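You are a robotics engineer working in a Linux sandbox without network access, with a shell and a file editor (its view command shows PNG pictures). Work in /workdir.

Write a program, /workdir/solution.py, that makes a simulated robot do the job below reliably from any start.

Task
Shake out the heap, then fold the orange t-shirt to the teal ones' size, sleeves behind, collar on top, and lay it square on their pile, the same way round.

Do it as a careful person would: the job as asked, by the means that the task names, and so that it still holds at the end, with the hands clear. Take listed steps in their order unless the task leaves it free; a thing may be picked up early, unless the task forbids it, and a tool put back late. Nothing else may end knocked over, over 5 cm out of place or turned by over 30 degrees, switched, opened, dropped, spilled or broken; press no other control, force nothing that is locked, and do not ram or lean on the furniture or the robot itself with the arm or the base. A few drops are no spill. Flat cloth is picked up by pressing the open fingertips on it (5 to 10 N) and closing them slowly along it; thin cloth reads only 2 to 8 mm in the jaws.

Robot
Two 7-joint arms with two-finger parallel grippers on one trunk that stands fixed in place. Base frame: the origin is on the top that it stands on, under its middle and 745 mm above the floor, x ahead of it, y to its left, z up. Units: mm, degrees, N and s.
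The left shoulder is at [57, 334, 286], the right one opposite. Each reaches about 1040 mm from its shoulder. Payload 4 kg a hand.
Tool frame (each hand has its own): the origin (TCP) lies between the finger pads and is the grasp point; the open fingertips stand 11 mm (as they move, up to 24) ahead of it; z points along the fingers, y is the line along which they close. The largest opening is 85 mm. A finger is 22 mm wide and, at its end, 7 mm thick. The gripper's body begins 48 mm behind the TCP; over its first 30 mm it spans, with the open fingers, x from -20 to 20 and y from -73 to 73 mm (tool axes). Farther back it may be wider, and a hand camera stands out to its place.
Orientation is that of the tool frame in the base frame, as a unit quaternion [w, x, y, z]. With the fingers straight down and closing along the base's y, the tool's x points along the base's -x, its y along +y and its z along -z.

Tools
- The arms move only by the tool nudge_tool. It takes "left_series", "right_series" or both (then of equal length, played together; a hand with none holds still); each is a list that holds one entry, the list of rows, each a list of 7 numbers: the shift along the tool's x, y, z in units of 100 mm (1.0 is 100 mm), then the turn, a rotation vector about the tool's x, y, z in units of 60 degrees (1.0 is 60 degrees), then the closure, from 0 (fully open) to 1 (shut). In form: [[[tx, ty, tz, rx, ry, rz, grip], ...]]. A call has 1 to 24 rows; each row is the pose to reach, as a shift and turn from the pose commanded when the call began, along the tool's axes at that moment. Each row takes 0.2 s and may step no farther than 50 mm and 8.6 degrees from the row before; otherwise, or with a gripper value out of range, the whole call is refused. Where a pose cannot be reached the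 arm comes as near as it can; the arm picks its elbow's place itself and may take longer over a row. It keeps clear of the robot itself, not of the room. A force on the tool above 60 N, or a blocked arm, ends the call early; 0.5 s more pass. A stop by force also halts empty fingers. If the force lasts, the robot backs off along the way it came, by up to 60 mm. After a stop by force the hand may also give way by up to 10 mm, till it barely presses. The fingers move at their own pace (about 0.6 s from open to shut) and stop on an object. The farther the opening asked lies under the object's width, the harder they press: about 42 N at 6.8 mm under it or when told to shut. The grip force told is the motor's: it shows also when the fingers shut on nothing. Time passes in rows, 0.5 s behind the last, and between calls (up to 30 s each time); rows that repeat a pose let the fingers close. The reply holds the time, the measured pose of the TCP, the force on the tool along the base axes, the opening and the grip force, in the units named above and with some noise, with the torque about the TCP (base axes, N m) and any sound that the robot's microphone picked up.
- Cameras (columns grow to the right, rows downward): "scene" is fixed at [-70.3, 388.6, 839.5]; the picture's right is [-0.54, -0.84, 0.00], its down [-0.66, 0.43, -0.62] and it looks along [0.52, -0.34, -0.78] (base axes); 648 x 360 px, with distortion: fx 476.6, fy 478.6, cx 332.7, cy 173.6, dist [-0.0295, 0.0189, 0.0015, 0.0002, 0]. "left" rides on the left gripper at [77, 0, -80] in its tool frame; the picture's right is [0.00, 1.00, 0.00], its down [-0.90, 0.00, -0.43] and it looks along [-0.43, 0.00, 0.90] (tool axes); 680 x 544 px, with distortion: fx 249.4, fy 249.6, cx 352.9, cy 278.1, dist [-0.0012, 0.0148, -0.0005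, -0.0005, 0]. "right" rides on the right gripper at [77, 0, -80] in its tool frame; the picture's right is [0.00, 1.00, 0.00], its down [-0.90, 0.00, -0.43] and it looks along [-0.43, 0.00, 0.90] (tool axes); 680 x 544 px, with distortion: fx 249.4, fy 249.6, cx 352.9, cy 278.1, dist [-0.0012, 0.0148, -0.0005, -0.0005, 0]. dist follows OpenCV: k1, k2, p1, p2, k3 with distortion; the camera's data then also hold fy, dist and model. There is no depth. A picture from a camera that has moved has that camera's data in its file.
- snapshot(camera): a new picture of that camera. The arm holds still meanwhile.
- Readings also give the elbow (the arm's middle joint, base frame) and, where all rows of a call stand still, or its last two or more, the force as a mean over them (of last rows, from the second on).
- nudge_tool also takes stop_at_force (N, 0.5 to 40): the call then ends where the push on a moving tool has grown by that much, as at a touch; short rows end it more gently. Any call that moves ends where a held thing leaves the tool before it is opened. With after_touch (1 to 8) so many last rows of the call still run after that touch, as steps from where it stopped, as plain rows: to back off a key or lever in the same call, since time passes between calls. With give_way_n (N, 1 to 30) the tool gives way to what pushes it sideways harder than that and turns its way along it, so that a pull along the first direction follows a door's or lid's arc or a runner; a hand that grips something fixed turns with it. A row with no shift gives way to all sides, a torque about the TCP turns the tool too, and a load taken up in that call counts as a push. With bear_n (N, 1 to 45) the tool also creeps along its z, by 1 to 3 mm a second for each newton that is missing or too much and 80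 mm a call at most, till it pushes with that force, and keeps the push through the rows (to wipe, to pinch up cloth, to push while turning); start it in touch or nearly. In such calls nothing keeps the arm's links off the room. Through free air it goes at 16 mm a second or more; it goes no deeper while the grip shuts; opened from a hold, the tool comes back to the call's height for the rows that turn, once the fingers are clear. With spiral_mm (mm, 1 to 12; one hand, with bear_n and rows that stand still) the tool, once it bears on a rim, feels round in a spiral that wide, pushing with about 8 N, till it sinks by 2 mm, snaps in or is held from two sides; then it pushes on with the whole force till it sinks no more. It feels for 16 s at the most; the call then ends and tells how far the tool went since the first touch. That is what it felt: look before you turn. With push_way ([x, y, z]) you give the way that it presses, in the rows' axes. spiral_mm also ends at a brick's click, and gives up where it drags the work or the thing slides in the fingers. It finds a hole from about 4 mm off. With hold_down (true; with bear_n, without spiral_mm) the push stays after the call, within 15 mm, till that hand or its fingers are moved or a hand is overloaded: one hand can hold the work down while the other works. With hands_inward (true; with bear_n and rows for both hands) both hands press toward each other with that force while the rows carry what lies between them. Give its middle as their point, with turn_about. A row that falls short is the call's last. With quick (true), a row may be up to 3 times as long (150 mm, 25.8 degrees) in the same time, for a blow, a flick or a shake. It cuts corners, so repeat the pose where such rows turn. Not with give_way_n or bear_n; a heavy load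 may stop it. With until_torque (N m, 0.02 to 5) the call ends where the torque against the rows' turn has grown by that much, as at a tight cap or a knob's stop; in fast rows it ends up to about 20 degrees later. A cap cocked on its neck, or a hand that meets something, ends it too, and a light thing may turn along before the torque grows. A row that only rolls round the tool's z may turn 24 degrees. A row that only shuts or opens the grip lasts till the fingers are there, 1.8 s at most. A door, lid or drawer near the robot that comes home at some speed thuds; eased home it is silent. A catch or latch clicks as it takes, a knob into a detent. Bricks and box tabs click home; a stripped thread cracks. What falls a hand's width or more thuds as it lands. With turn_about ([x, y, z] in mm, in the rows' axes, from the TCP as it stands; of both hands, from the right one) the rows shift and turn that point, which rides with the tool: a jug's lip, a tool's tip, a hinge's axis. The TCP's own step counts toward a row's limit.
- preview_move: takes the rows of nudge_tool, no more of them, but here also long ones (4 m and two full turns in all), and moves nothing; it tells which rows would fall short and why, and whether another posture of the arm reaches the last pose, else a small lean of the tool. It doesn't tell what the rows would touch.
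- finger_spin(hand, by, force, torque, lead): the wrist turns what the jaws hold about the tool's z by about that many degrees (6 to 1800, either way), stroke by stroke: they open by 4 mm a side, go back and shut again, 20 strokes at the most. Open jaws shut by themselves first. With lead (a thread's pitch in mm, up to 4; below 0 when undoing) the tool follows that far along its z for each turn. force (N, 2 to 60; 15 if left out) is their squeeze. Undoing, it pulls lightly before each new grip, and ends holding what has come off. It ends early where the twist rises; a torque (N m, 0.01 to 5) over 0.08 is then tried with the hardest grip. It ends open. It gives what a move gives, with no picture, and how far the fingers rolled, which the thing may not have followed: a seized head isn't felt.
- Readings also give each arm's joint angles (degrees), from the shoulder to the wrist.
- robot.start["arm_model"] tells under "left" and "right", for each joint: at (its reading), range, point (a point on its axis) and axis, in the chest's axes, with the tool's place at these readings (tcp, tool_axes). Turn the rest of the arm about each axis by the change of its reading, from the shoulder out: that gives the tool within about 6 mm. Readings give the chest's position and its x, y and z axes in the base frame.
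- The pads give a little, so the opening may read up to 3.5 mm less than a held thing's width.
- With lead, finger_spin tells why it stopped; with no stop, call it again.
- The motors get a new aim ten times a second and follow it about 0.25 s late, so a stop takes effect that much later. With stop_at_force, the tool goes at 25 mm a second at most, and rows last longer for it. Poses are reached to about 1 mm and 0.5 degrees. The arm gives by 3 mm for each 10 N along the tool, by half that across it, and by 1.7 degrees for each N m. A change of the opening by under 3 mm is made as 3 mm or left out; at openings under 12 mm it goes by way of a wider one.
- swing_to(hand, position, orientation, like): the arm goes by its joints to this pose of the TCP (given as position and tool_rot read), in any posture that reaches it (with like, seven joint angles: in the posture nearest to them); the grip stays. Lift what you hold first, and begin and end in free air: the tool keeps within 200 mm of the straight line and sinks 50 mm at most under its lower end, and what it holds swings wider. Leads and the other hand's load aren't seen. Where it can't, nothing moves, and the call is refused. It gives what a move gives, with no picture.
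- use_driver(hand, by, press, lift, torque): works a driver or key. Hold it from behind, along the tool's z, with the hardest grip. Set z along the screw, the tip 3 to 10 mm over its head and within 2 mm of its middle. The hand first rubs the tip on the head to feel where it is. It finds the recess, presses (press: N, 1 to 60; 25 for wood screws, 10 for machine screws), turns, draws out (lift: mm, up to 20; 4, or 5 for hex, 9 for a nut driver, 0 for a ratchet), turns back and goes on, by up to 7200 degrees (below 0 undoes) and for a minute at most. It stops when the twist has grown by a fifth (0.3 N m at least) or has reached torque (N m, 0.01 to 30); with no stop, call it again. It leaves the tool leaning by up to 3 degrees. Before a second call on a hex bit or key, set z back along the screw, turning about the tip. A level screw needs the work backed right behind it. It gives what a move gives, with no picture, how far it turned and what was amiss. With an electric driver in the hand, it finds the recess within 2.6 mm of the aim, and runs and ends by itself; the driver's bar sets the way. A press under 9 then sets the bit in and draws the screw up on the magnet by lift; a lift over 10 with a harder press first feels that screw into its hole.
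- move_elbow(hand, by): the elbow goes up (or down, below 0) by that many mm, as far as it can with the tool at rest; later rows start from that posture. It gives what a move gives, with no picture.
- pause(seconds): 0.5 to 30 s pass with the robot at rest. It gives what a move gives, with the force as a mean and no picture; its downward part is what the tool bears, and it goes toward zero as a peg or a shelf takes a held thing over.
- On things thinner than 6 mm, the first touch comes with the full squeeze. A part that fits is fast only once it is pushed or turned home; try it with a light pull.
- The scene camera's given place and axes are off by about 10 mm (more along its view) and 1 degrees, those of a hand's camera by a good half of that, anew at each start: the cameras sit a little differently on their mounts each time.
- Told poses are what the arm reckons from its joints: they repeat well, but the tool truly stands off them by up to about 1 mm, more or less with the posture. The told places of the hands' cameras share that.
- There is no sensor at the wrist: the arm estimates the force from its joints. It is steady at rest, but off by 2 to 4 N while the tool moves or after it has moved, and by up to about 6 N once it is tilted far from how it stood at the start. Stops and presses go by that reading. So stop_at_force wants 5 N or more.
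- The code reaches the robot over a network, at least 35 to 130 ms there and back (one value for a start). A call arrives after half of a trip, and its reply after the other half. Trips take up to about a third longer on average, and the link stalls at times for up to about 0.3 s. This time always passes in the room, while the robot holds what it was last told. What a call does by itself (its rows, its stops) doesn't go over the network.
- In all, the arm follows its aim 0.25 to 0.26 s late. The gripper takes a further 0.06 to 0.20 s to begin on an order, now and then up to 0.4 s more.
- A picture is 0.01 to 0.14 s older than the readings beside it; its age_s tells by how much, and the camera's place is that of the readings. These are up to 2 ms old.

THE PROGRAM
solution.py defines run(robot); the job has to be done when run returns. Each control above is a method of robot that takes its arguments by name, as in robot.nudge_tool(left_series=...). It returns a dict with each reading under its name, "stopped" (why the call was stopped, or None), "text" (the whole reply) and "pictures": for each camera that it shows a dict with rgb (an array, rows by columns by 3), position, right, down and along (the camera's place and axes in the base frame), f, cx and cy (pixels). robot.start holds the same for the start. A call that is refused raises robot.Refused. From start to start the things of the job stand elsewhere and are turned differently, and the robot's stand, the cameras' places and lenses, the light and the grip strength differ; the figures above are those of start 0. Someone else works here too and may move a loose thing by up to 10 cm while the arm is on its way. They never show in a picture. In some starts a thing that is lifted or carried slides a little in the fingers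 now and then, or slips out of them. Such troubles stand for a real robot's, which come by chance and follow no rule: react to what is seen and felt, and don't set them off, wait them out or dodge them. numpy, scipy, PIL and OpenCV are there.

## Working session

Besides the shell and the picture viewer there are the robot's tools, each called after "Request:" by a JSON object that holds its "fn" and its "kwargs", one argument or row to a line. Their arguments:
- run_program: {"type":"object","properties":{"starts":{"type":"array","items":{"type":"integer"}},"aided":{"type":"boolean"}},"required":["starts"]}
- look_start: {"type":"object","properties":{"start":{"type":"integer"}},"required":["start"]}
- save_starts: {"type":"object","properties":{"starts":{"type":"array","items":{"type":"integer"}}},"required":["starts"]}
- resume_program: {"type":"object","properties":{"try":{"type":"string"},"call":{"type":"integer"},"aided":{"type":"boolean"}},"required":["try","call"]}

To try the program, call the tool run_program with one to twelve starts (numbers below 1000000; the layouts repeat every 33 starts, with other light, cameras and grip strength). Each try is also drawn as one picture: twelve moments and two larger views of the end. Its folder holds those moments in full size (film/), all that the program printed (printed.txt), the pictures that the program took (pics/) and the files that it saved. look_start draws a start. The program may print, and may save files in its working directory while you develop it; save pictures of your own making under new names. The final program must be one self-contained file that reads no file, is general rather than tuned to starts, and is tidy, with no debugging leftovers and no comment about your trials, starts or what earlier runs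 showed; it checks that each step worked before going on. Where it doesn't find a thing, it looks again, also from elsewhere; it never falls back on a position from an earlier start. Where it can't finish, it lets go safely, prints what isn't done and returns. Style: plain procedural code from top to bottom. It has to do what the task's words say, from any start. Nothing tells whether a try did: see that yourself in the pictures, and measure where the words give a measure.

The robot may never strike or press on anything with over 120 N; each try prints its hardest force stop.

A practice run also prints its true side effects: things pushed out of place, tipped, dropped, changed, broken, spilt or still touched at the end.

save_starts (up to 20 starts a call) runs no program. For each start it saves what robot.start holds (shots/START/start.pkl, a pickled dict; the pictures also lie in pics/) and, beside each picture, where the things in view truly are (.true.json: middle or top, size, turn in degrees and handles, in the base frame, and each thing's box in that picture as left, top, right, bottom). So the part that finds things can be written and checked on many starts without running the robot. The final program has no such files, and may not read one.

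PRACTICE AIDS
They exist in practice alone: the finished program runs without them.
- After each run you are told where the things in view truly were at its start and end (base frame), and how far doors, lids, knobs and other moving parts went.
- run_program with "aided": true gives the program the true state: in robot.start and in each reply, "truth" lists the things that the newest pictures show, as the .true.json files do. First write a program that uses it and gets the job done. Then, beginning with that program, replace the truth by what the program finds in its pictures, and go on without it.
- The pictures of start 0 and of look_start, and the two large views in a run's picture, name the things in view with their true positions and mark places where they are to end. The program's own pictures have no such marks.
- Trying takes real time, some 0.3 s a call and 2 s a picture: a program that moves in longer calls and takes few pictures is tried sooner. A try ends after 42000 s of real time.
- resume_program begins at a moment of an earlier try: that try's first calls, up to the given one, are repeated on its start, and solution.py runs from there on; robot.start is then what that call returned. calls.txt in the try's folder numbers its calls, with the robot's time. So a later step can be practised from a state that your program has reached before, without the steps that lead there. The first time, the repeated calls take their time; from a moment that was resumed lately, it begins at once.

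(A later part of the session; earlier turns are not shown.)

```bash
cd /workdir; cat src/e_cloth.py src/f_run.py
```

```text
# ---------------------------------------------------------------- holding the shirt

def both(at, rows, opening=0):
    """Mirrored pairs of poses, closing along the way, from rows of along, across, z and the wrists' lean along."""
    return [[at(along, s * across, z, 90, opening, (lean, 0)) for s in SIDES] for along, across, z, lean in rows]


def leaving(pair, away):
    """Pairs of poses in which the open hands stroke off from a pair, each by its shift, and rise."""
    return [[alter(q, np.add(by, (0, 0, up)), opening=30) for q, by in zip(pair, away)] for up in (0, 110)]


def shift(way, along, across=0, up=4):
    return [*((along, across) @ axes(way)), up]


def off_tray(point, way):
    """A point of the shirt's edge, moved in along a way as far as it takes for a pinch there to miss the tray's rim."""
    points = point[:2] + np.outer(np.arange(0, 81, 4), unit(way))
    return points[np.argmax(distance_to("tray", points) > 22)]


def take(path):
    """Pinch the shirt from the first pair of a path to the second; gives the rest as the hands can follow it."""
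    path = np.array(path)
    path[:3, :, 2] += S["pile"]["top"] * (distance_to("tray", path[1]) < 15)
    pairs = approach(path)
    hands = np.nonzero(pairs[1, :, 6] == 0)[0]
    check_unmoved(hands, S["shirt"]["pic"], "orange", S["shirt"]["z"])
    for k in hands[distance_to("tray", pairs[1, hands]) < 15]:
        pairs[:2, k, 2] = touch(k, alter(pairs[0, k], (0, 0, 40)))
    pinch(*pairs[:2])
    return pairs[2:]


def lay(pairs, halt=0):
    """Carry what is pinched along a path, with a halt after so many pairs, and leave it by the last two."""
    if halt:
        track(pairs[:halt])
        check_held()
    track(pairs[halt:-2])
    let_go(pairs[-2:])


def set_down():
    """After a setback: lower what still hangs from the hands onto the free part of the table, let go and rise."""
    holding = [k for k, q in enumerate(S["aim"]) if q[6] == 0 and q[2] > 130 and reading(k, "finger_gap") > 1]
    try:
        if holding:
            half = np.clip(length(S["aim"][0, :2] - S["aim"][1, :2]) / 2, 70, 110)
            hem, way = S["room"]
            at = frame(hem - np.mean([SIDES[k] for k in holding]) * 50 * unit(way + 90), way)
            track(onward(both(at, [(120, half, S["aim"][:, 2].max(), 0), (260, half, 70, 0)])))
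    except (Setback, Knock) as trouble:
        print(f"Could not lower the shirt: {trouble}.")
    try:
        let_go([[alter(q, back=np.clip(150 - q[2], 5, 120), opening=max(q[6], 30)) for q in S["aim"]]])
    except (Setback, Knock) as trouble:
        print(f"Could not draw back: {trouble}.")


# ---------------------------------------------------------------- how the shirt lies

def coverage():
    """The shirt's area, counted in folded ones."""
    return area(S["shirt"]["edge"]) / area(S["pile"]["edge"])


def hem_corners():
    """The left and right corner at the end where a spread shirt has its hem."""
    shirt = S["shirt"]
    way = shirt["way"]
    for _ in range(2):
        found = np.array([extreme(shirt["edge"], way + s * (90 - 45 * shirt["end"])) for s in SIDES])
        way = heading(found[0] - found[1]) - 90
    return found


def between(ends):
    """The middle between two places to pinch, the way square to their line, and half their distance."""
    way = wrap(heading(ends[0] - ends[1]) - 90)
    left, right = (off_tray(end, way - s * 90) for end, s in zip(ends, SIDES))
    return (left + right) / 2, way, length(left - right) / 2


def far_ends():
    """The two ends of the shirt to shake it by, the left one first: of a spread shirt, its sleeves."""
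    edge = S["shirt"]["edge"]
    if is_open():
        return np.array([extreme(edge, S["shirt"]["way"] + s * (90 + 15 * S["shirt"]["end"]), 12) for s in SIDES])
    way = max(S["table"][0][0] + np.arange(-65, 115), key=lambda a: np.ptp(edge @ unit(a + 90)))
    for _ in range(5):
        way = heading(extreme(edge, way + 90, 22) - extreme(edge, way - 90, 22)) - 90
    return np.array([extreme(edge, way + s * 107, 12) for s in SIDES])


def body(side=0):
    """The hem's middle, the way, the length and the outline of a shirt at full length, judged without the given side."""
    edge = S["shirt"]["edge"]
    half = S["shirt"]["waist"] if side > 0 else S["pile"]["half"][1]
    hem, way, tall, collar = find_axis(edge, S["shirt"]["way"], [-side] if side else SIDES, half)
    require(tall > 3.4 * S["pile"]["half"][0] and collar > 3, "the shirt does not lie at full length")
    return hem, way, tall, local(edge, hem, way)


def band():
    return find_band(S["shirt"]["edge"], S["shirt"]["way"])


def is_open():
    return coverage() > 1.7


def is_spread():
    left, right = hem_corners()
    return is_open() and 3 < length(left - right) / S["pile"]["half"][1] < 4


def is_flat():
    _, _, tall, points = body()
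    halves = np.array([side_at(points, [70, 110, 150, 190, tall - 90], s) for s in SIDES])
    S["shirt"]["waist"] = halves[:, :2].mean()
    halves /= S["pile"]["half"][1]
    return S["shirt"]["end"] < 0 and coverage() > 3.33 and halves.min() > 1.53 and halves[:, :3].max() < 2.12


def is_smooth():
    """Whether the flat shirt has no large wrinkles, and no part of its hem tucked under."""
    points = body()[3]
    return coverage() > 3.45 and abs(np.diff(end_at(points, np.multiply(SIDES, S["shirt"]["waist"] - 22), -1))[0]) < 20


def is_side_folded(side):
    _, _, tall, points = body(side)
    return side_at(points, np.linspace(40, tall - 45, 12), side).max() < S["pile"]["half"][1] + 21


def is_folded():
    """Whether the shirt is a packet of about the folded ones' size."""
    _, _, tall, halves = band()
    along, across = 2 * (S["pile"]["half"] + ROUNDING)
    return -45 < tall - along < 60 and abs(halves.sum(0).max() - across) < 50


def overhang():
    """How far the shirt reaches beyond the pile: at its far and left edge, and at its near and right one."""
    pile = S["pile"]
    points = local(S["shirt"]["edge"], pile["centre"], pile["way"])
    return np.array([points.max(0), -points.min(0)]) - pile["half"] - ROUNDING


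def is_on_pile():
    (centre, way, _, _), pile, (far, near) = band(), S["pile"], overhang()[:, 0]
    square = abs(wrap(way - pile["way"])) < 9 and abs(local(centre, pile["centre"], pile["way"])[1]) < 17
    return square and (max(abs(far), abs(near)) < 22 or abs(far - near) < 16)


def is_flush():
    return overhang()[:, 1].max() < 11


def collar_shows():
    """Whether the front of the collar lies on top, in the middle of the near end."""
    (centre, way, _, _), shirt = band(), S["shirt"]
    collar, _ = find_collar(local(shirt["edge"], centre, way + 180))
    seams = [neckline(shirt["pic"], centre - (collar + (0, off)) @ axes(way), way, shirt["z"]) for off in range(-12, 13, 4)]
    return abs(collar[1]) < 25 and max(seams) > 0.035


# ---------------------------------------------------------------- the steps; each may be told to bite deeper

def free_shirt(deeper):
    """Hold the tray by its far rim and pull away the cloth that has caught on it."""
    edge, (centre, way) = S["shirt"]["edge"], tray_place()
    caught = edge[distance_to("tray", edge).argmin()]
    at = frame(caught, heading(edge[length(edge - caught) < 50].mean(0) - caught))
    side = round((heading(centre - caught) - way) / 90)
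    pull = [at(34 + deeper + by, 0, z, 0, opening, (14, 0))
            for by, z, opening in ((0, 0, 45), (0, 0, 0), (10, 7, 0), (66, 7, 0), (66, 25, 30), (66, 120, 30))]
    pairs = approach(np.swapaxes([by_rim(side), pull], 0, 1))
    pinch(*pairs[:2])
    track(pairs[2:4], 10)
    let_go(pairs[4:])


def shake_out(deeper):
    """Lift the shirt by two far ends, draw them apart, shake it, and draw it toward the robot onto the table."""
    (middle, way, half), air = between(far_ends()), frame(np.array([420, 0]), S["room"][1] / 2)
    heap, half, widest = frame(middle, way), half - 6 - deeper, 2.45 * S["pile"]["half"][1]
    path = [[heap(0, s * half, 0, 90, opening, (0, s * 15)) for s in SIDES] for opening in (45, 0)]
    half = min(half + 20, widest - 10)
    pairs = take(path + both(heap, [(0, half, 130, 0)]) + both(air, [(0, half, 370, 0), (0, widest, 350, 0)]))
    track(pairs[:2])
    check_held()
    try:
        track(pairs[2:], 10, stop_at_force=6)
        half = widest
    except Setback:
        half = length(S["aim"][0, :2] - S["aim"][1, :2]) / 2 - 12
    check_held()
    low, high = onward(both(air, [(0, half - 4, 320, 0), (0, half - 8, 430, 0)]))
    track([low] + [high, high, low, low] * 3, 140)
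    check_held()
    _, hem, way = spread_room([tray_place()], half)[0]
    path = both(frame(hem, way), [(110, half, 340, 0), *np.c_[spread_path(half), np.zeros(4)]])
    expect(hem - 145 * unit(way), way, 390, 5, 1)
    lay(onward(path + leaving(path[-1], [shift(way, 0, s * 12, 12) for s in SIDES])), 1)


def lay_flat(deeper):
    """Lift the shirt by the corners of its hem and draw it toward the robot onto the table, so that it lies face down.

    It is drawn over the table twice: it hangs with a belly toward the side it lay on, and only lands smooth on that side.
    """
    middle, way, half = between(hem_corners())
    now, half, inward = frame(middle, way), half - 14, -S["shirt"]["end"] * (12 + deeper)
    hem, way = S["room"]
    stroke = [(along, half + 3, z, 0) for along, z in ((355, 400), (505, 445), (452, 417), (387, 373), (222, 190), (85, 42))]
    path = both(now, [(inward, half, -1, 0)], 45) + both(now, [(inward, half, -1, 0), (2 * inward, half, 70, 0)])
    path += both(frame(hem, way), 2 * stroke + [(45, half, 6, 0)])
    pairs = take(path + leaving(path[-1], [shift(way, -40, s * 5, -3) for s in SIDES]))
    expect(hem + 214 * unit(way), way, 390, 5, -1)
    lay(pairs, 3)


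def fold_side(deeper, side):
    """Fold the left (1) or right (-1) side over the back, at the hem and at the sleeve, or where it still sticks out."""
    hem, way, tall, points = body(side)
    at, half = frame(hem, way), S["pile"]["half"][1]
    corner = extreme(points[points[:, 0] < 120], side * 135)
    cuff = extreme(points[points[:, 0] > tall / 2], side * 84, 8)
    places = [(corner[0] + 16, half - 7, 35, 4), (cuff[0], half - 7.5 - 3.5 * side, 55, -4)]
    if side_at(points, [corner[0] + 16, cuff[0]], side).min() < half + 19:
        places = [(np.clip(extreme(points, side * 90, 8)[0], 16, tall - 40), half, 35, 4)]
    paths = []
    for along, crease, stroke, up in places:
        rim = off_tray(at(along, side * side_at(points, along, side), 0), way - side * 90)
        grip = side * local(rim, hem, way)[1] - 26 - deeper / 2
        radius = max(grip - crease, 8)
        poses = [at(along, side * (grip + 20), -1, opening=40), at(along, side * grip, -1)]
        poses += [at(along, side * (grip - radius * (1 - np.cos(t))), max(0.85 * radius * np.sin(t), 18 - 2 * side),
                     lean=(0, -side * 20 * t / np.pi)) for t in np.radians([35, 75, 120, 180])]
        paths.append(poses + [q for q, in leaving(poses[-1:], [shift(way, 0, -side * stroke, up)])])
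    if len(paths) == 2:
        pairs = take(np.swapaxes(paths, 0, 1))
    else:
        pairs = take(alone(easiest([(k, paths[0], 0) for k in (0, 1)]), paths[0]))
    expect(hem + (tall / 2, -50 * (side > 0)) @ axes(way), way, 340, 7, -1)
    lay(pairs)


def fold_in_half(deeper):
    """Fold the hem over the back toward the collar, to the length of the folded ones."""
    centre, way, tall, halves = band()
    require(tall > 3.4 * S["pile"]["half"][0], "the shirt does not lie at full length")
    at, across = frame(centre, way), (halves[:, 0] - 17) * SIDES
    grips = 15 + deeper - end_at(local(S["shirt"]["edge"], centre, way), across, -1)
    droop = 0.5 * max(past_edges(at(tall / 2, 0, 0)).max(), 0)
    crease = tall / 2 + droop - 2 * S["pile"]["half"][0] - 22
    path = [[at(a, b, 0, 90, opening) for a, b in zip(grips, across)] for opening in (45, 0)]
    for t in np.radians([30, 65, 100, 140, 180]):
        path.append([at(crease - r * np.cos(t), b, max(0.85 * r * np.sin(t), 32), 90, 0, (30 * t / np.pi, 0))
                     for r, b in zip(crease - grips, across)])
    pairs = take(path + leaving(path[-1], [shift(way, 20)] * 2))
    expect(centre + (crease + 125) * unit(way), way, 300, 15, -1)
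    lay(pairs)


def lay_on_pile(deeper):
    """Lift the folded shirt by its fold, so that its front faces the robot, and draw it onto the pile, collar first."""
    see_pile()
    (centre, way, tall, halves), pile, end = band(), S["pile"], S["shirt"]["end"]
    across = (halves[:, 0 if end < 0 else -1] - 20) * SIDES
    along = end * (end_at(local(S["shirt"]["edge"], centre, way), across, end) - 11 - deeper)
    now, then = frame(centre, way), frame(pile["centre"], way + wrap(pile["way"] - way))
    half, top, last = np.ptp(across) / 2, pile["top"] + 6, pile["half"][0] - 31
    clear = top + max(tall, 2 * pile["half"][0]) - 28
    path = [[now(a, b, 3, 90, opening) for a, b in zip(along, across)] for opening in (50, 0)]
    path += both(now, [(along.mean() - 15 * end, half, 90, 0), (along.mean() - 110 * end, half, clear + 35, 0)])
    path += both(then, [(last - 250, half, clear + 28, 0), (last - 200, half, clear, 0), (last - 135, half, clear - 45, 10),
                        (last - 35, half, top + 48, 25), (last, half, top + 15, 30)])
    pairs = take(path + leaving(path[-1], [shift(pile["way"], 25)] * 2))
    expect(pile["centre"], pile["way"], 300, 18, 1)
    lay(pairs, 3)


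def pat_sides(deeper):
    """Where the sides of the shirt overhang the pile most, stroke them up and pat them inward."""
    pile, paths = S["pile"], []
    at, points = frame(pile["centre"], pile["way"]), local(S["shirt"]["edge"], pile["centre"], pile["way"])
    flush, top = pile["half"][1] + ROUNDING + 14, pile["top"] + 9
    for s, beyond in zip(SIDES, overhang()[:, 1]):
        along = np.clip(extreme(points, s * 90, 6)[0], 25 - pile["half"][0], pile["half"][0] - 25)
        out, push = 9 + max(beyond, 0), (17 + deeper) * (beyond > 5)
        stroke = (out, top - 21), (2, top - 21), (0, top), (-push, top), (out, top + 5), (out, 150)
        paths.append([at(along, s * (flush + across), z, 90, 26) for across, z in stroke])
    pairs = approach(np.swapaxes(paths, 0, 1))
    check_unmoved([0], S["shirt"]["pic"], "orange", S["shirt"]["z"])
    track(pairs, 22)


# ---------------------------------------------------------------- the job

def perform(step, *arguments):
    """Do a step, let go safely if it fails, and look at what came of it."""
    try:
        step(*arguments)
    except Setback as trouble:
        print(f"{step.__name__}: {trouble}.")
        set_down()
    see_shirt()


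def holds(check, *arguments):
    try:
        return check(*arguments)
    except Setback:
        return False


def achieve(check, step, tries, *arguments):
    """Repeat a step, biting a little deeper each time, until its check holds; tells whether it does."""
    for attempt in range(tries):
        if not holds(check, *arguments):
            perform(step, 5 * attempt, *arguments)
    return holds(check, *arguments)


def spread_flat():
    """Shake the shirt out and lay it face down; tells whether it lies so."""
    perform(shake_out, 6 * is_open())
    if not achieve(is_open, shake_out, 2):
        return False
    achieve(is_spread, shake_out, 1)
    if achieve(is_flat, lay_flat, 2):
        achieve(is_smooth, lay_flat, 1)
    return holds(is_flat)


def fold_and_stack():
    """Take the shirt from wherever it lies onto the pile; gives what is not done, or None."""
    if not spread_flat():
        return "the shirt is not spread flat"
    if not all(achieve(is_side_folded, fold_side, 3, side) for side in SIDES):
        return "the shirt's sides are not folded in"
    achieve(is_folded, fold_in_half, 3)
    for attempt in range(4):
        if is_folded() and not is_on_pile():
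            perform(lay_on_pile, 3 * attempt)
    if not is_folded():
        return "the shirt is not folded to size"
    return None if is_on_pile() else "the shirt does not lie square on the pile"


def do_shirt():
    """Fold and stack the shirt, beginning anew after a mishap, and check the result."""
    undone = fold_and_stack()
    while undone and S["now"]["time"] < S["start"] + PATIENCE:
        undone = fold_and_stack()
    require(not undone, undone)
    achieve(is_flush, pat_sides, 2)
    require(np.abs([*overhang(), overhang().sum(0)]).max() < 25, "the shirt does not quite match the others' size and edges")
    require(collar_shows(), "the collar is not seen in the middle on top")


def do_job(robot):
    """Make room, do the shirt, and put the tray back."""
    home = None
    try:
        get_bearings(robot)
        place = better_tray_place()
        if place:
            home = tray_place()
            move_tray(*place)
            see_shirt()
        require(achieve(is_off_tray, free_shirt, 3), "the shirt is caught on the tray")
        S["room"] = flat_room([tray_place()])[0][1:]
        do_shirt()
    except Setback as trouble:
        print(f"Not done: {trouble}.")
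    if home and not put_tray_back(*home):
        print("Not done: the tray is not back in its place.")


def run(robot):
    try:
        do_job(robot)
    except Knock as knock:
        print(f"Not done: the job is broken off, as an arm has met something unforeseen ({knock}).")
        set_down()
```

Request:
{"fn": "run_program", "kwargs": {
  "starts": [429,430,431,432,433,434,435,436,437,438,439,440]
}}

```text
start 429: the program ran to its end; ended at 309 s after 184 calls; force stops 0; side effects: none; picture: runs/034_start429/film.png
truly, at the start (base frame, mm): orange t-shirt middle [182.0, 73.0, 31.0], its own corners (two of the hem, then the upper outer ends) [[212.0, 56.0, 8.0], [200.0, 80.0, 1.0], [209.0, 173.0, 1.0], [125.0, -13.0, 2.0]], the middle of its top edge [141.0, 95.0, 2.0], 21% lying open; folded teal t-shirt middle [468.0, 211.0, 36.0], turned 71.0 degrees; folded teal t-shirt middle [474.0, 220.0, 15.0], turned 69.0 degrees; linen tray middle [471.0, 215.0, 6.0], turned 70.0 degrees
truly, at the end (base frame, mm): orange t-shirt middle [483.0, 213.0, 61.0], its own corners (two of the hem, then the upper outer ends) [[373.0, 170.0, 48.0], [418.0, 295.0, 62.0], [430.0, 225.0, 60.0], [473.0, 282.0, 61.0]], the middle of its top edge [378.0, 258.0, 48.0], 26% lying open; folded teal t-shirt middle [468.0, 212.0, 36.0], turned 71.0 degrees; folded teal t-shirt middle [473.0, 220.0, 15.0], turned 68.0 degrees; linen tray middle [471.0, 216.0, 6.0], turned 69.0 degrees
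Not done: the collar is not seen in the middle on top.

start 430: the program ran to its end; ended at 224 s after 127 calls; force stops 0; side effects: none; picture: runs/034_start430/film.png
truly, at the start (base frame, mm): orange t-shirt middle [367.0, -41.0, 31.0], its own corners (two of the hem, then the upper outer ends) [[400.0, -36.0, 8.0], [376.0, -25.0, 1.0], [326.0, 54.0, 1.0], [374.0, -144.0, 2.0]], the middle of its top edge [320.0, -50.0, 2.0], 21% lying open; folded teal t-shirt middle [352.0, 251.0, 36.0], turned 97.0 degrees; folded teal t-shirt middle [350.0, 256.0, 15.0], turned 94.0 degrees; linen tray middle [353.0, 257.0, 6.0], turned 95.0 degrees
truly, at the end (base frame, mm): orange t-shirt middle [363.0, 248.0, 64.0], its own corners (two of the hem, then the upper outer ends) [[301.0, 211.0, 48.0], [270.0, 282.0, 50.0], [348.0, 248.0, 65.0], [361.0, 254.0, 52.0]], the middle of its top edge [248.0, 229.0, 48.0], 26% lying open; folded teal t-shirt middle [352.0, 251.0, 36.0], turned 97.0 degrees; folded teal t-shirt middle [350.0, 256.0, 15.0], turned 94.0 degrees; linen tray middle [353.0, 257.0, 6.0], turned 95.0 degrees
truly, parts that move: balcony door left sash slides from 0 (shut) to 600 (open) mm: 0 at the start, 0 to 0 on the way, 0 at the end

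start 431: the program ran to its end; ended at 286 s after 168 calls; force stops 0; side effects: none; picture: runs/034_start431/film.png
truly, at the start (base frame, mm): orange t-shirt middle [200.0, -153.0, 31.0], its own corners (two of the hem, then the upper outer ends) [[232.0, -163.0, 8.0], [215.0, -142.0, 1.0], [205.0, -49.0, 1.0], [161.0, -249.0, 2.0]], the middle of its top edge [154.0, -140.0, 2.0], 21% lying open; folded teal t-shirt middle [412.0, 49.0, 36.0], turned 25.0 degrees; folded teal t-shirt middle [419.0, 49.0, 15.0], turned 22.0 degrees; linen tray middle [417.0, 50.0, 6.0], turned 24.0 degrees
truly, at the end (base frame, mm): orange t-shirt middle [418.0, 44.0, 63.0], its own corners (two of the hem, then the upper outer ends) [[338.0, 92.0, 56.0], [426.0, 133.0, 49.0], [399.0, 31.0, 72.0], [438.0, 81.0, 65.0]], the middle of its top edge [371.0, 146.0, 48.0], 27% lying open; folded teal t-shirt middle [412.0, 50.0, 36.0], turned 25.0 degrees; folded teal t-shirt middle [419.0, 50.0, 15.0], turned 22.0 degrees; linen tray middle [417.0, 52.0, 6.0], turned 24.0 degrees

start 432: the program ran to its end; ended at 308 s after 178 calls; force stops 0; side effects: none; picture: runs/034_start432/film.png
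truly, at the start (base frame, mm): orange t-shirt middle [185.0, -140.0, 31.0], its own corners (two of the hem, then the upper outer ends) [[218.0, -146.0, 8.0], [200.0, -127.0, 1.0], [179.0, -36.0, 1.0], [158.0, -240.0, 2.0]], the middle of its top edge [139.0, -132.0, 2.0], 22% lying open; folded teal t-shirt middle [431.0, 57.0, 36.0], turned 65.0 degrees; folded teal t-shirt middle [434.0, 63.0, 15.0], turned 63.0 degrees; linen tray middle [435.0, 61.0, 6.0], turned 64.0 degrees
truly, at the end (base frame, mm): orange t-shirt middle [439.0, 54.0, 65.0], its own corners (two of the hem, then the upper outer ends) [[355.0, 51.0, 57.0], [381.0, 117.0, 53.0], [405.0, 40.0, 73.0], [389.0, 82.0, 77.0]], the middle of its top edge [337.0, 105.0, 48.0], 26% lying open; folded teal t-shirt middle [431.0, 56.0, 36.0], turned 65.0 degrees; folded teal t-shirt middle [433.0, 62.0, 15.0], turned 62.0 degrees; linen tray middle [434.0, 60.0, 6.0], turned 64.0 degrees

start 433: the program ran to its end; ended at 321 s after 189 calls; force stops 0; side effects: none; picture: runs/034_start433/film.png
truly, at the start (base frame, mm): orange t-shirt middle [237.0, -49.0, 31.0], its own corners (two of the hem, then the upper outer ends) [[268.0, -62.0, 8.0], [254.0, -39.0, 1.0], [253.0, 54.0, 1.0], [189.0, -140.0, 2.0]], the middle of its top edge [194.0, -31.0, 2.0], 21% lying open; folded teal t-shirt middle [450.0, 133.0, 36.0], turned 35.0 degrees; folded teal t-shirt middle [461.0, 140.0, 15.0], turned 32.0 degrees; linen tray middle [455.0, 135.0, 6.0], turned 33.0 degrees
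truly, at the end (base frame, mm): orange t-shirt middle [459.0, 121.0, 61.0], its own corners (two of the hem, then the upper outer ends) [[318.0, 95.0, 28.0], [471.0, 225.0, 48.0], [422.0, 106.0, 66.0], [427.0, 158.0, 66.0]], the middle of its top edge [405.0, 235.0, 48.0], 30% lying open; folded teal t-shirt middle [450.0, 134.0, 36.0], turned 35.0 degrees; folded teal t-shirt middle [461.0, 140.0, 15.0], turned 32.0 degrees; linen tray middle [454.0, 136.0, 6.0], turned 33.0 degrees
truly, parts that move: balcony door left sash slides from 0 (shut) to 600 (open) mm: 0 at the start, 0 to 0 on the way, 0 at the end
Not done: the shirt does not quite match the others' size and edges.

start 434: the program ran to its end; ended at 328 s after 194 calls; force stops 0; side effects: none; picture: runs/034_start434/film.png
truly, at the start (base frame, mm): orange t-shirt middle [133.0, -128.0, 31.0], its own corners (two of the hem, then the upper outer ends) [[160.0, -148.0, 8.0], [151.0, -123.0, 1.0], [172.0, -31.0, 1.0], [66.0, -206.0, 2.0]], the middle of its top edge [94.0, -101.0, 2.0], 21% lying open; folded teal t-shirt middle [434.0, 108.0, 36.0], turned 73.0 degrees; folded teal t-shirt middle [440.0, 118.0, 15.0], turned 70.0 degrees; linen tray middle [436.0, 113.0, 6.0], turned 72.0 degrees
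truly, at the end (base frame, mm): orange t-shirt middle [446.0, 107.0, 63.0], its own corners (two of the hem, then the upper outer ends) [[344.0, 82.0, 48.0], [405.0, 185.0, 50.0], [449.0, 107.0, 69.0], [426.0, 165.0, 75.0]], the middle of its top edge [335.0, 141.0, 48.0], 26% lying open; folded teal t-shirt middle [432.0, 110.0, 36.0], turned 73.0 degrees; folded teal t-shirt middle [438.0, 120.0, 15.0], turned 70.0 degrees; linen tray middle [434.0, 115.0, 6.0], turned 72.0 degrees
shake_out: the orange cloth seems to have moved.

start 435: the program ran to its end; ended at 253 s after 139 calls; force stops 0; side effects: none; picture: runs/034_start435/film.png
truly, at the start (base frame, mm): orange t-shirt middle [373.0, -40.0, 31.0], its own corners (two of the hem, then the upper outer ends) [[406.0, -32.0, 8.0], [381.0, -23.0, 1.0], [323.0, 51.0, 1.0], [391.0, -142.0, 2.0]], the middle of its top edge [328.0, -53.0, 2.0], 21% lying open; folded teal t-shirt middle [368.0, 299.0, 36.0], turned 68.0 degrees; folded teal t-shirt middle [374.0, 302.0, 15.0], turned 65.0 degrees; linen tray middle [371.0, 303.0, 6.0], turned 67.0 degrees
truly, at the end (base frame, mm): orange t-shirt middle [379.0, 299.0, 62.0], its own corners (two of the hem, then the upper outer ends) [[278.0, 286.0, 56.0], [345.0, 383.0, 58.0], [340.0, 265.0, 66.0], [368.0, 335.0, 62.0]], the middle of its top edge [266.0, 349.0, 48.0], 28% lying open; folded teal t-shirt middle [368.0, 299.0, 36.0], turned 68.0 degrees; folded teal t-shirt middle [374.0, 302.0, 15.0], turned 65.0 degrees; linen tray middle [371.0, 303.0, 6.0], turned 67.0 degrees
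truly, parts that move: balcony door left sash slides from 0 (shut) to 600 (open) mm: 0 at the start, 0 to 0 on the way, 0 at the end

start 436: the program ran to its end; ended at 436 s after 241 calls; force stops 0; side effects: none; picture: runs/034_start436/film.png
truly, at the start (base frame, mm): orange t-shirt middle [228.0, -39.0, 31.0], its own corners (two of the hem, then the upper outer ends) [[259.0, -52.0, 8.0], [245.0, -30.0, 1.0], [243.0, 64.0, 1.0], [181.0, -131.0, 2.0]], the middle of its top edge [184.0, -22.0, 2.0], 21% lying open; folded teal t-shirt middle [414.0, 187.0, 36.0], turned 62.0 degrees; folded teal t-shirt middle [415.0, 191.0, 15.0], turned 59.0 degrees; linen tray middle [417.0, 191.0, 6.0], turned 61.0 degrees
truly, at the end (base frame, mm): orange t-shirt middle [435.0, 189.0, 63.0], its own corners (two of the hem, then the upper outer ends) [[327.0, 169.0, 54.0], [379.0, 244.0, 59.0], [423.0, 225.0, 73.0], [457.0, 197.0, 58.0]], the middle of its top edge [320.0, 233.0, 48.0], 26% lying open; folded teal t-shirt middle [413.0, 188.0, 36.0], turned 62.0 degrees; folded teal t-shirt middle [414.0, 192.0, 15.0], turned 59.0 degrees; linen tray middle [416.0, 191.0, 6.0], turned 60.0 degrees

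start 437: the program ran to its end; ended at 279 s after 164 calls; force stops 0; side effects: none; picture: runs/034_start437/film.png
truly, at the start (base frame, mm): orange t-shirt middle [430.0, -153.0, 31.0], its own corners (two of the hem, then the upper outer ends) [[456.0, -132.0, 8.0], [430.0, -133.0, 1.0], [347.0, -90.0, 1.0], [488.0, -239.0, 2.0]], the middle of its top edge [394.0, -183.0, 2.0], 21% lying open; folded teal t-shirt middle [437.0, 144.0, 36.0], turned 86.0 degrees; folded teal t-shirt middle [439.0, 156.0, 15.0], turned 84.0 degrees; linen tray middle [439.0, 149.0, 6.0], turned 85.0 degrees; balcony door left sash middle [312.0, -741.0, 362.0], slid to 0.0 (shut 0.0, open 600.0)
truly, at the end (base frame, mm): orange t-shirt middle [451.0, 142.0, 61.0], its own corners (two of the hem, then the upper outer ends) [[373.0, 101.0, 54.0], [380.0, 205.0, 55.0], [410.0, 110.0, 65.0], [411.0, 156.0, 60.0]], the middle of its top edge [331.0, 155.0, 48.0], 28% lying open; folded teal t-shirt middle [439.0, 143.0, 36.0], turned 86.0 degrees; folded teal t-shirt middle [441.0, 156.0, 15.0], turned 83.0 degrees; linen tray middle [440.0, 148.0, 6.0], turned 85.0 degrees
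truly, parts that move: balcony door left sash slides from 0 (shut) to 600 (open) mm: 0 at the start, 0 to 0 on the way, 0 at the end

start 438: the program ran to its end; ended at 258 s after 148 calls; force stops 0; side effects: none; picture: runs/034_start438/film.png
truly, at the start (base frame, mm): orange t-shirt middle [252.0, 31.0, 31.0], its own corners (two of the hem, then the upper outer ends) [[285.0, 37.0, 8.0], [261.0, 48.0, 1.0], [207.0, 124.0, 1.0], [265.0, -72.0, 2.0]], the middle of its top edge [207.0, 20.0, 2.0], 21% lying open; folded teal t-shirt middle [316.0, 309.0, 36.0], turned 98.0 degrees; folded teal t-shirt middle [314.0, 313.0, 15.0], turned 95.0 degrees; linen tray middle [316.0, 314.0, 6.0], turned 96.0 degrees
truly, at the end (base frame, mm): orange t-shirt middle [325.0, 306.0, 61.0], its own corners (two of the hem, then the upper outer ends) [[240.0, 248.0, 54.0], [233.0, 342.0, 52.0], [299.0, 268.0, 73.0], [281.0, 322.0, 70.0]], the middle of its top edge [213.0, 288.0, 48.0], 27% lying open; folded teal t-shirt middle [316.0, 309.0, 36.0], turned 98.0 degrees; folded teal t-shirt middle [314.0, 313.0, 15.0], turned 95.0 degrees; linen tray middle [316.0, 314.0, 6.0], turned 96.0 degrees
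truly, parts that move: balcony door left sash slides from 0 (shut) to 600 (open) mm: 0 at the start, 0 to 0 on the way, 0 at the end

start 439: the program ran to its end; ended at 269 s after 163 calls; force stops 0; side effects: none; picture: runs/034_start439/film.png
truly, at the start (base frame, mm): orange t-shirt middle [217.0, 94.0, 31.0], its own corners (two of the hem, then the upper outer ends) [[249.0, 104.0, 8.0], [224.0, 111.0, 1.0], [162.0, 182.0, 1.0], [241.0, -7.0, 2.0]], the middle of its top edge [173.0, 78.0, 2.0], 21% lying open; folded teal t-shirt middle [280.0, 311.0, 36.0], turned 86.0 degrees; folded teal t-shirt middle [282.0, 323.0, 15.0], turned 84.0 degrees; linen tray middle [282.0, 316.0, 6.0], turned 85.0 degrees
truly, at the end (base frame, mm): orange t-shirt middle [300.0, 316.0, 62.0], its own corners (two of the hem, then the upper outer ends) [[218.0, 266.0, 50.0], [219.0, 379.0, 51.0], [297.0, 360.0, 62.0], [274.0, 334.0, 58.0]], the middle of its top edge [172.0, 310.0, 48.0], 28% lying open; folded teal t-shirt middle [280.0, 314.0, 36.0], turned 86.0 degrees; folded teal t-shirt middle [282.0, 327.0, 15.0], turned 83.0 degrees; linen tray middle [281.0, 319.0, 6.0], turned 84.0 degrees
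truly, parts that move: balcony door left sash slides from 0 (shut) to 600 (open) mm: 0 at the start, 0 to 0 on the way, 0 at the end

start 440: the program ran to its end; ended at 288 s after 177 calls; force stops 0; side effects: none; picture: runs/034_start440/film.png
truly, at the start (base frame, mm): orange t-shirt middle [268.0, -88.0, 31.0], its own corners (two of the hem, then the upper outer ends) [[291.0, -112.0, 8.0], [287.0, -86.0, 1.0], [324.0, 0.0, 1.0], [187.0, -152.0, 2.0]], the middle of its top edge [235.0, -54.0, 2.0], 22% lying open; folded teal t-shirt middle [542.0, 69.0, 36.0], turned 64.0 degrees; folded teal t-shirt middle [544.0, 74.0, 15.0], turned 61.0 degrees; linen tray middle [545.0, 73.0, 6.0], turned 63.0 degrees
truly, at the end (base frame, mm): orange t-shirt middle [553.0, 69.0, 62.0], its own corners (two of the hem, then the upper outer ends) [[455.0, 49.0, 55.0], [493.0, 143.0, 60.0], [544.0, 45.0, 68.0], [548.0, 131.0, 57.0]], the middle of its top edge [445.0, 124.0, 48.0], 27% lying open; folded teal t-shirt middle [544.0, 69.0, 36.0], turned 64.0 degrees; folded teal t-shirt middle [546.0, 74.0, 15.0], turned 61.0 degrees; linen tray middle [547.0, 73.0, 6.0], turned 62.0 degrees
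```

```bash
cd /workdir; cat dev/c1.py; python3 dev/c1.py 034; cat dev/c6.py; ls runs/034_start429 runs/034_start429/film
```

```text
# usage: RUN [starts] ; measures the end state of CLEAN runs from their pictures -> pics/v.png
exec(open('/workdir/dev/u.py').read())
run=sys.argv[1]; ims=[]
for d in [rd(run,s) for s in sys.argv[2:]] or sorted(glob.glob(f'/workdir/runs/{run}_start*')):
    s=d.split('start')[1]; cams(d,True); fs=sorted(glob.glob(d+'/pics/*t.png')); top=S['top']; S['shirt']={}
    P=find_pile(calibrated(raw(fs[8])),top); V=[calibrated(raw(f)) for f in fs[-16:]]; pile=best=None; n=0
    for v in V:
        if v['place'][2]<300: continue
        if v['teal'].sum()>12000 and best is None:
            f=find_pile(v,top)
            if np.abs(f['half']-P['half']).max()<5: pile=dict(P,centre=f['centre'],way=P['way']+wrap(2*(f['way']-P['way']))/2); continue
        if pile and v['orange'].sum()>9000:
            e=outline(v,v['orange'],top+18)
            if length(e.mean(0)-pile['centre'])<30 and v['place'][2]<424: best=v,e; n+=1
    if not best: print(s,'NOT ON PILE',open(d+'/printed.txt').read()[-200:]); continue
    S['pile']=pile; S['shirt']=sh=dict(pic=best[0],edge=best[1],way=pile['way'],z=top+18); c,w,t,h=band(); b=overhang().T.round().astype(int)
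    col=-find_collar(local(sh['edge'],pile['centre'],pile['way']+180))[0][1]
    print(s,'views',n,'size %.0fx%.0f'%(t,np.ptp(local(sh['edge'],c,w)[:,1])),h.sum(0)[::2].round().astype(int).tolist(),'beyond',b.ravel().tolist(),'ang %.1f collar %.0f'%(wrap(w-pile['way']),col),collar_shows())
    ims.append(tile(dict(best[0],shirt=sh,pile=pile),s,260))
save(ims,6)
429 views 3 size 235x201 [185, 193, 175, 171, 164] beyond [-2, -2, 1, 16] ang 7.2 collar 14 False
430 views 1 size 223x188 [175, 188, 181, 177, 177] beyond [-9, 2, -7, 10] ang 1.7 collar -12 True
431 views 2 size 219x194 [182, 191, 182, 181, 177] beyond [-3, 1, 0, 5] ang 3.9 collar 4 True
432 views 1 size 223x186 [179, 184, 178, 176, 175] beyond [-8, 1, -4, 2] ang 0.3 collar 6 True
433 views 3 size 234x218 [172, 203, 186, 183, 188] beyond [0, 2, 4, 23] ang -1.2 collar 22 True
434 views 2 size 226x189 [175, 188, 184, 172, 166] beyond [-1, -4, 0, 2] ang -0.1 collar 4 True
435 views 2 size 229x192 [181, 188, 187, 182, 179] beyond [-9, 8, 4, 0] ang -0.4 collar 10 True
436 views 2 size 223x186 [162, 183, 182, 179, 168] beyond [-6, 1, 6, -6] ang 0.4 collar -8 True
437 views 1 size 231x200 [191, 199, 192, 185, 184] beyond [-4, 7, 1, 10] ang 2.5 collar 2 True
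438 views 3 size 225x191 [178, 188, 183, 183, 180] beyond [-6, 2, -5, 11] ang 2.1 collar -8 True
439 views 1 size 231x200 [162, 197, 193, 193, 184] beyond [1, 1, 10, 1] ang 1.3 collar -18 True
440 views 1 size 231x188 [165, 179, 182, 180, 176] beyond [-7, 7, -2, 2] ang 0.4 collar 4 True
# usage: RUN px starts ; all top views of the orange shirt in CLEAN runs -> pics/v.png (one row per start)
exec(open('/workdir/dev/u.py').read())
run=sys.argv[1]; px=int(sys.argv[2]); rows=[]
for s in sys.argv[3:]:
    d=rd(run,s); cams(d,True); fs=sorted(glob.glob(d+'/pics/*t.png')); top=S['top']; S['shirt']={}
    way=L[str(int(s)%33)]['a']*0.6; ims=[]; last_=None
    for f in fs[9:]:
        if json.load(open(f[:-3]+'json'))['position'][2]<330: continue
        v=calibrated(raw(f))
        if v['orange'].sum()<9000: continue
        e=outline(v,v['orange'],8); c,w,h=rectangle(e)
        if abs(length(c-v['place'][:2]))>170 or last_ is not None and abs(area(e)/last_[0]-1)<.04 and length(c-last_[1])<15: continue
        last_=area(e),c
        w=way+(w-way+45)%90-45; hh=max(h.max()+15,150)
        ims.append(cv2.resize(show(v,c,w,hh,hh,8,txt=s+' '+f[-14:-9].strip('/_l'),cell=2*hh/px),(px,px)))
    rows.append(ims[-8:])
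n=max(map(len,rows)); save([i for r in rows for i in r+[np.zeros((px,px,3),np.uint8)]*(n-len(r))],n)
runs/034_start429:
calls.txt
film
film.png
pics
printed.txt
solution.py

runs/034_start429/film:
00_0s.png
01_34s.png
02_56s.png
03_75s.png
04_93s.png
05_114s.png
06_131s.png
07_161s.png
08_191s.png
09_227s.png
10_268s.png
11_309s.png
```

View /workdir/pics/v.png

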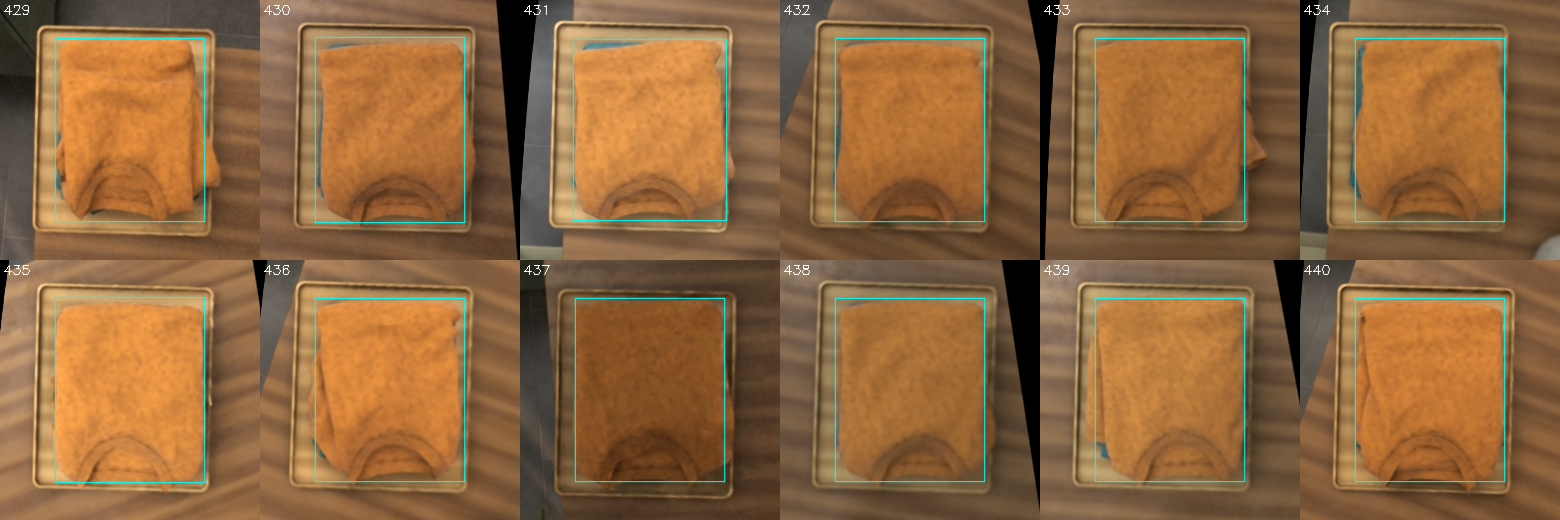

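```bash
cd /workdir; python3 dev/c6.py 034 225 429 433 436 439; cat dev/u.py
```

```text
exec(open('/workdir/dev/env.py').read())
import pickle
def rd(run,s): return glob.glob(f'/workdir/runs/{run}_start{s}*')[0]
_C={}
def raw(f): return picture(int('right' in f.split('/')[-1]),loadpic(f))
def cams(d,mounts=False):
    if (d,mounts) not in _C:
        v=[raw(f) for f in sorted(glob.glob(d+'/pics/*t.png'))[:9]]; _C[d,mounts]=c=dict(wood=[wood_tint([p for p in v[:8] if p['hand']==k]) for k in (0,1)],mounts=np.zeros((2,6))); S.update(c)
        if mounts: c['mounts'],c['top']=find_mounts([calibrated(p) for p in v])
    S.update(_C[d,mounts])
def load(f):
    p=pickle.load(open(f,'rb')); p.update(colours(p['rgb']),shown=ndimage.binary_erosion(p['rgb'].any(-1),iterations=3)); return p
def keeps(run,s): return sorted(glob.glob(rd(run,s)+'/keep*.pkl'))
def last(run,s,tag):
    fs=[f for f in keeps(run,s) if pickle.load(open(f,'rb'))['tag']==tag]
    return load(fs[-1]) if fs else None
def tile(p,txt,px=260):
    sh,pl=p['shirt'],p['pile']; on=sh['z']>30; w=pl['way'] if on else sh['way']; q=local(sh['edge'],0,w)
    c=pl['centre'] if on else (q.max(0)+q.min(0))/2@axes(w); h=160 if on else max(np.ptp(q,axis=0).max()/2+20,150)
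    box=pl['centre']+(pl['half']+4)*np.array([(1,1),(1,-1),(-1,-1),(-1,1)])@axes(pl['way'])
    return cv2.resize(show(p,c,w,h,h,sh['z'],lines=[box],txt=txt,cell=2*h/px),(px,px))
```

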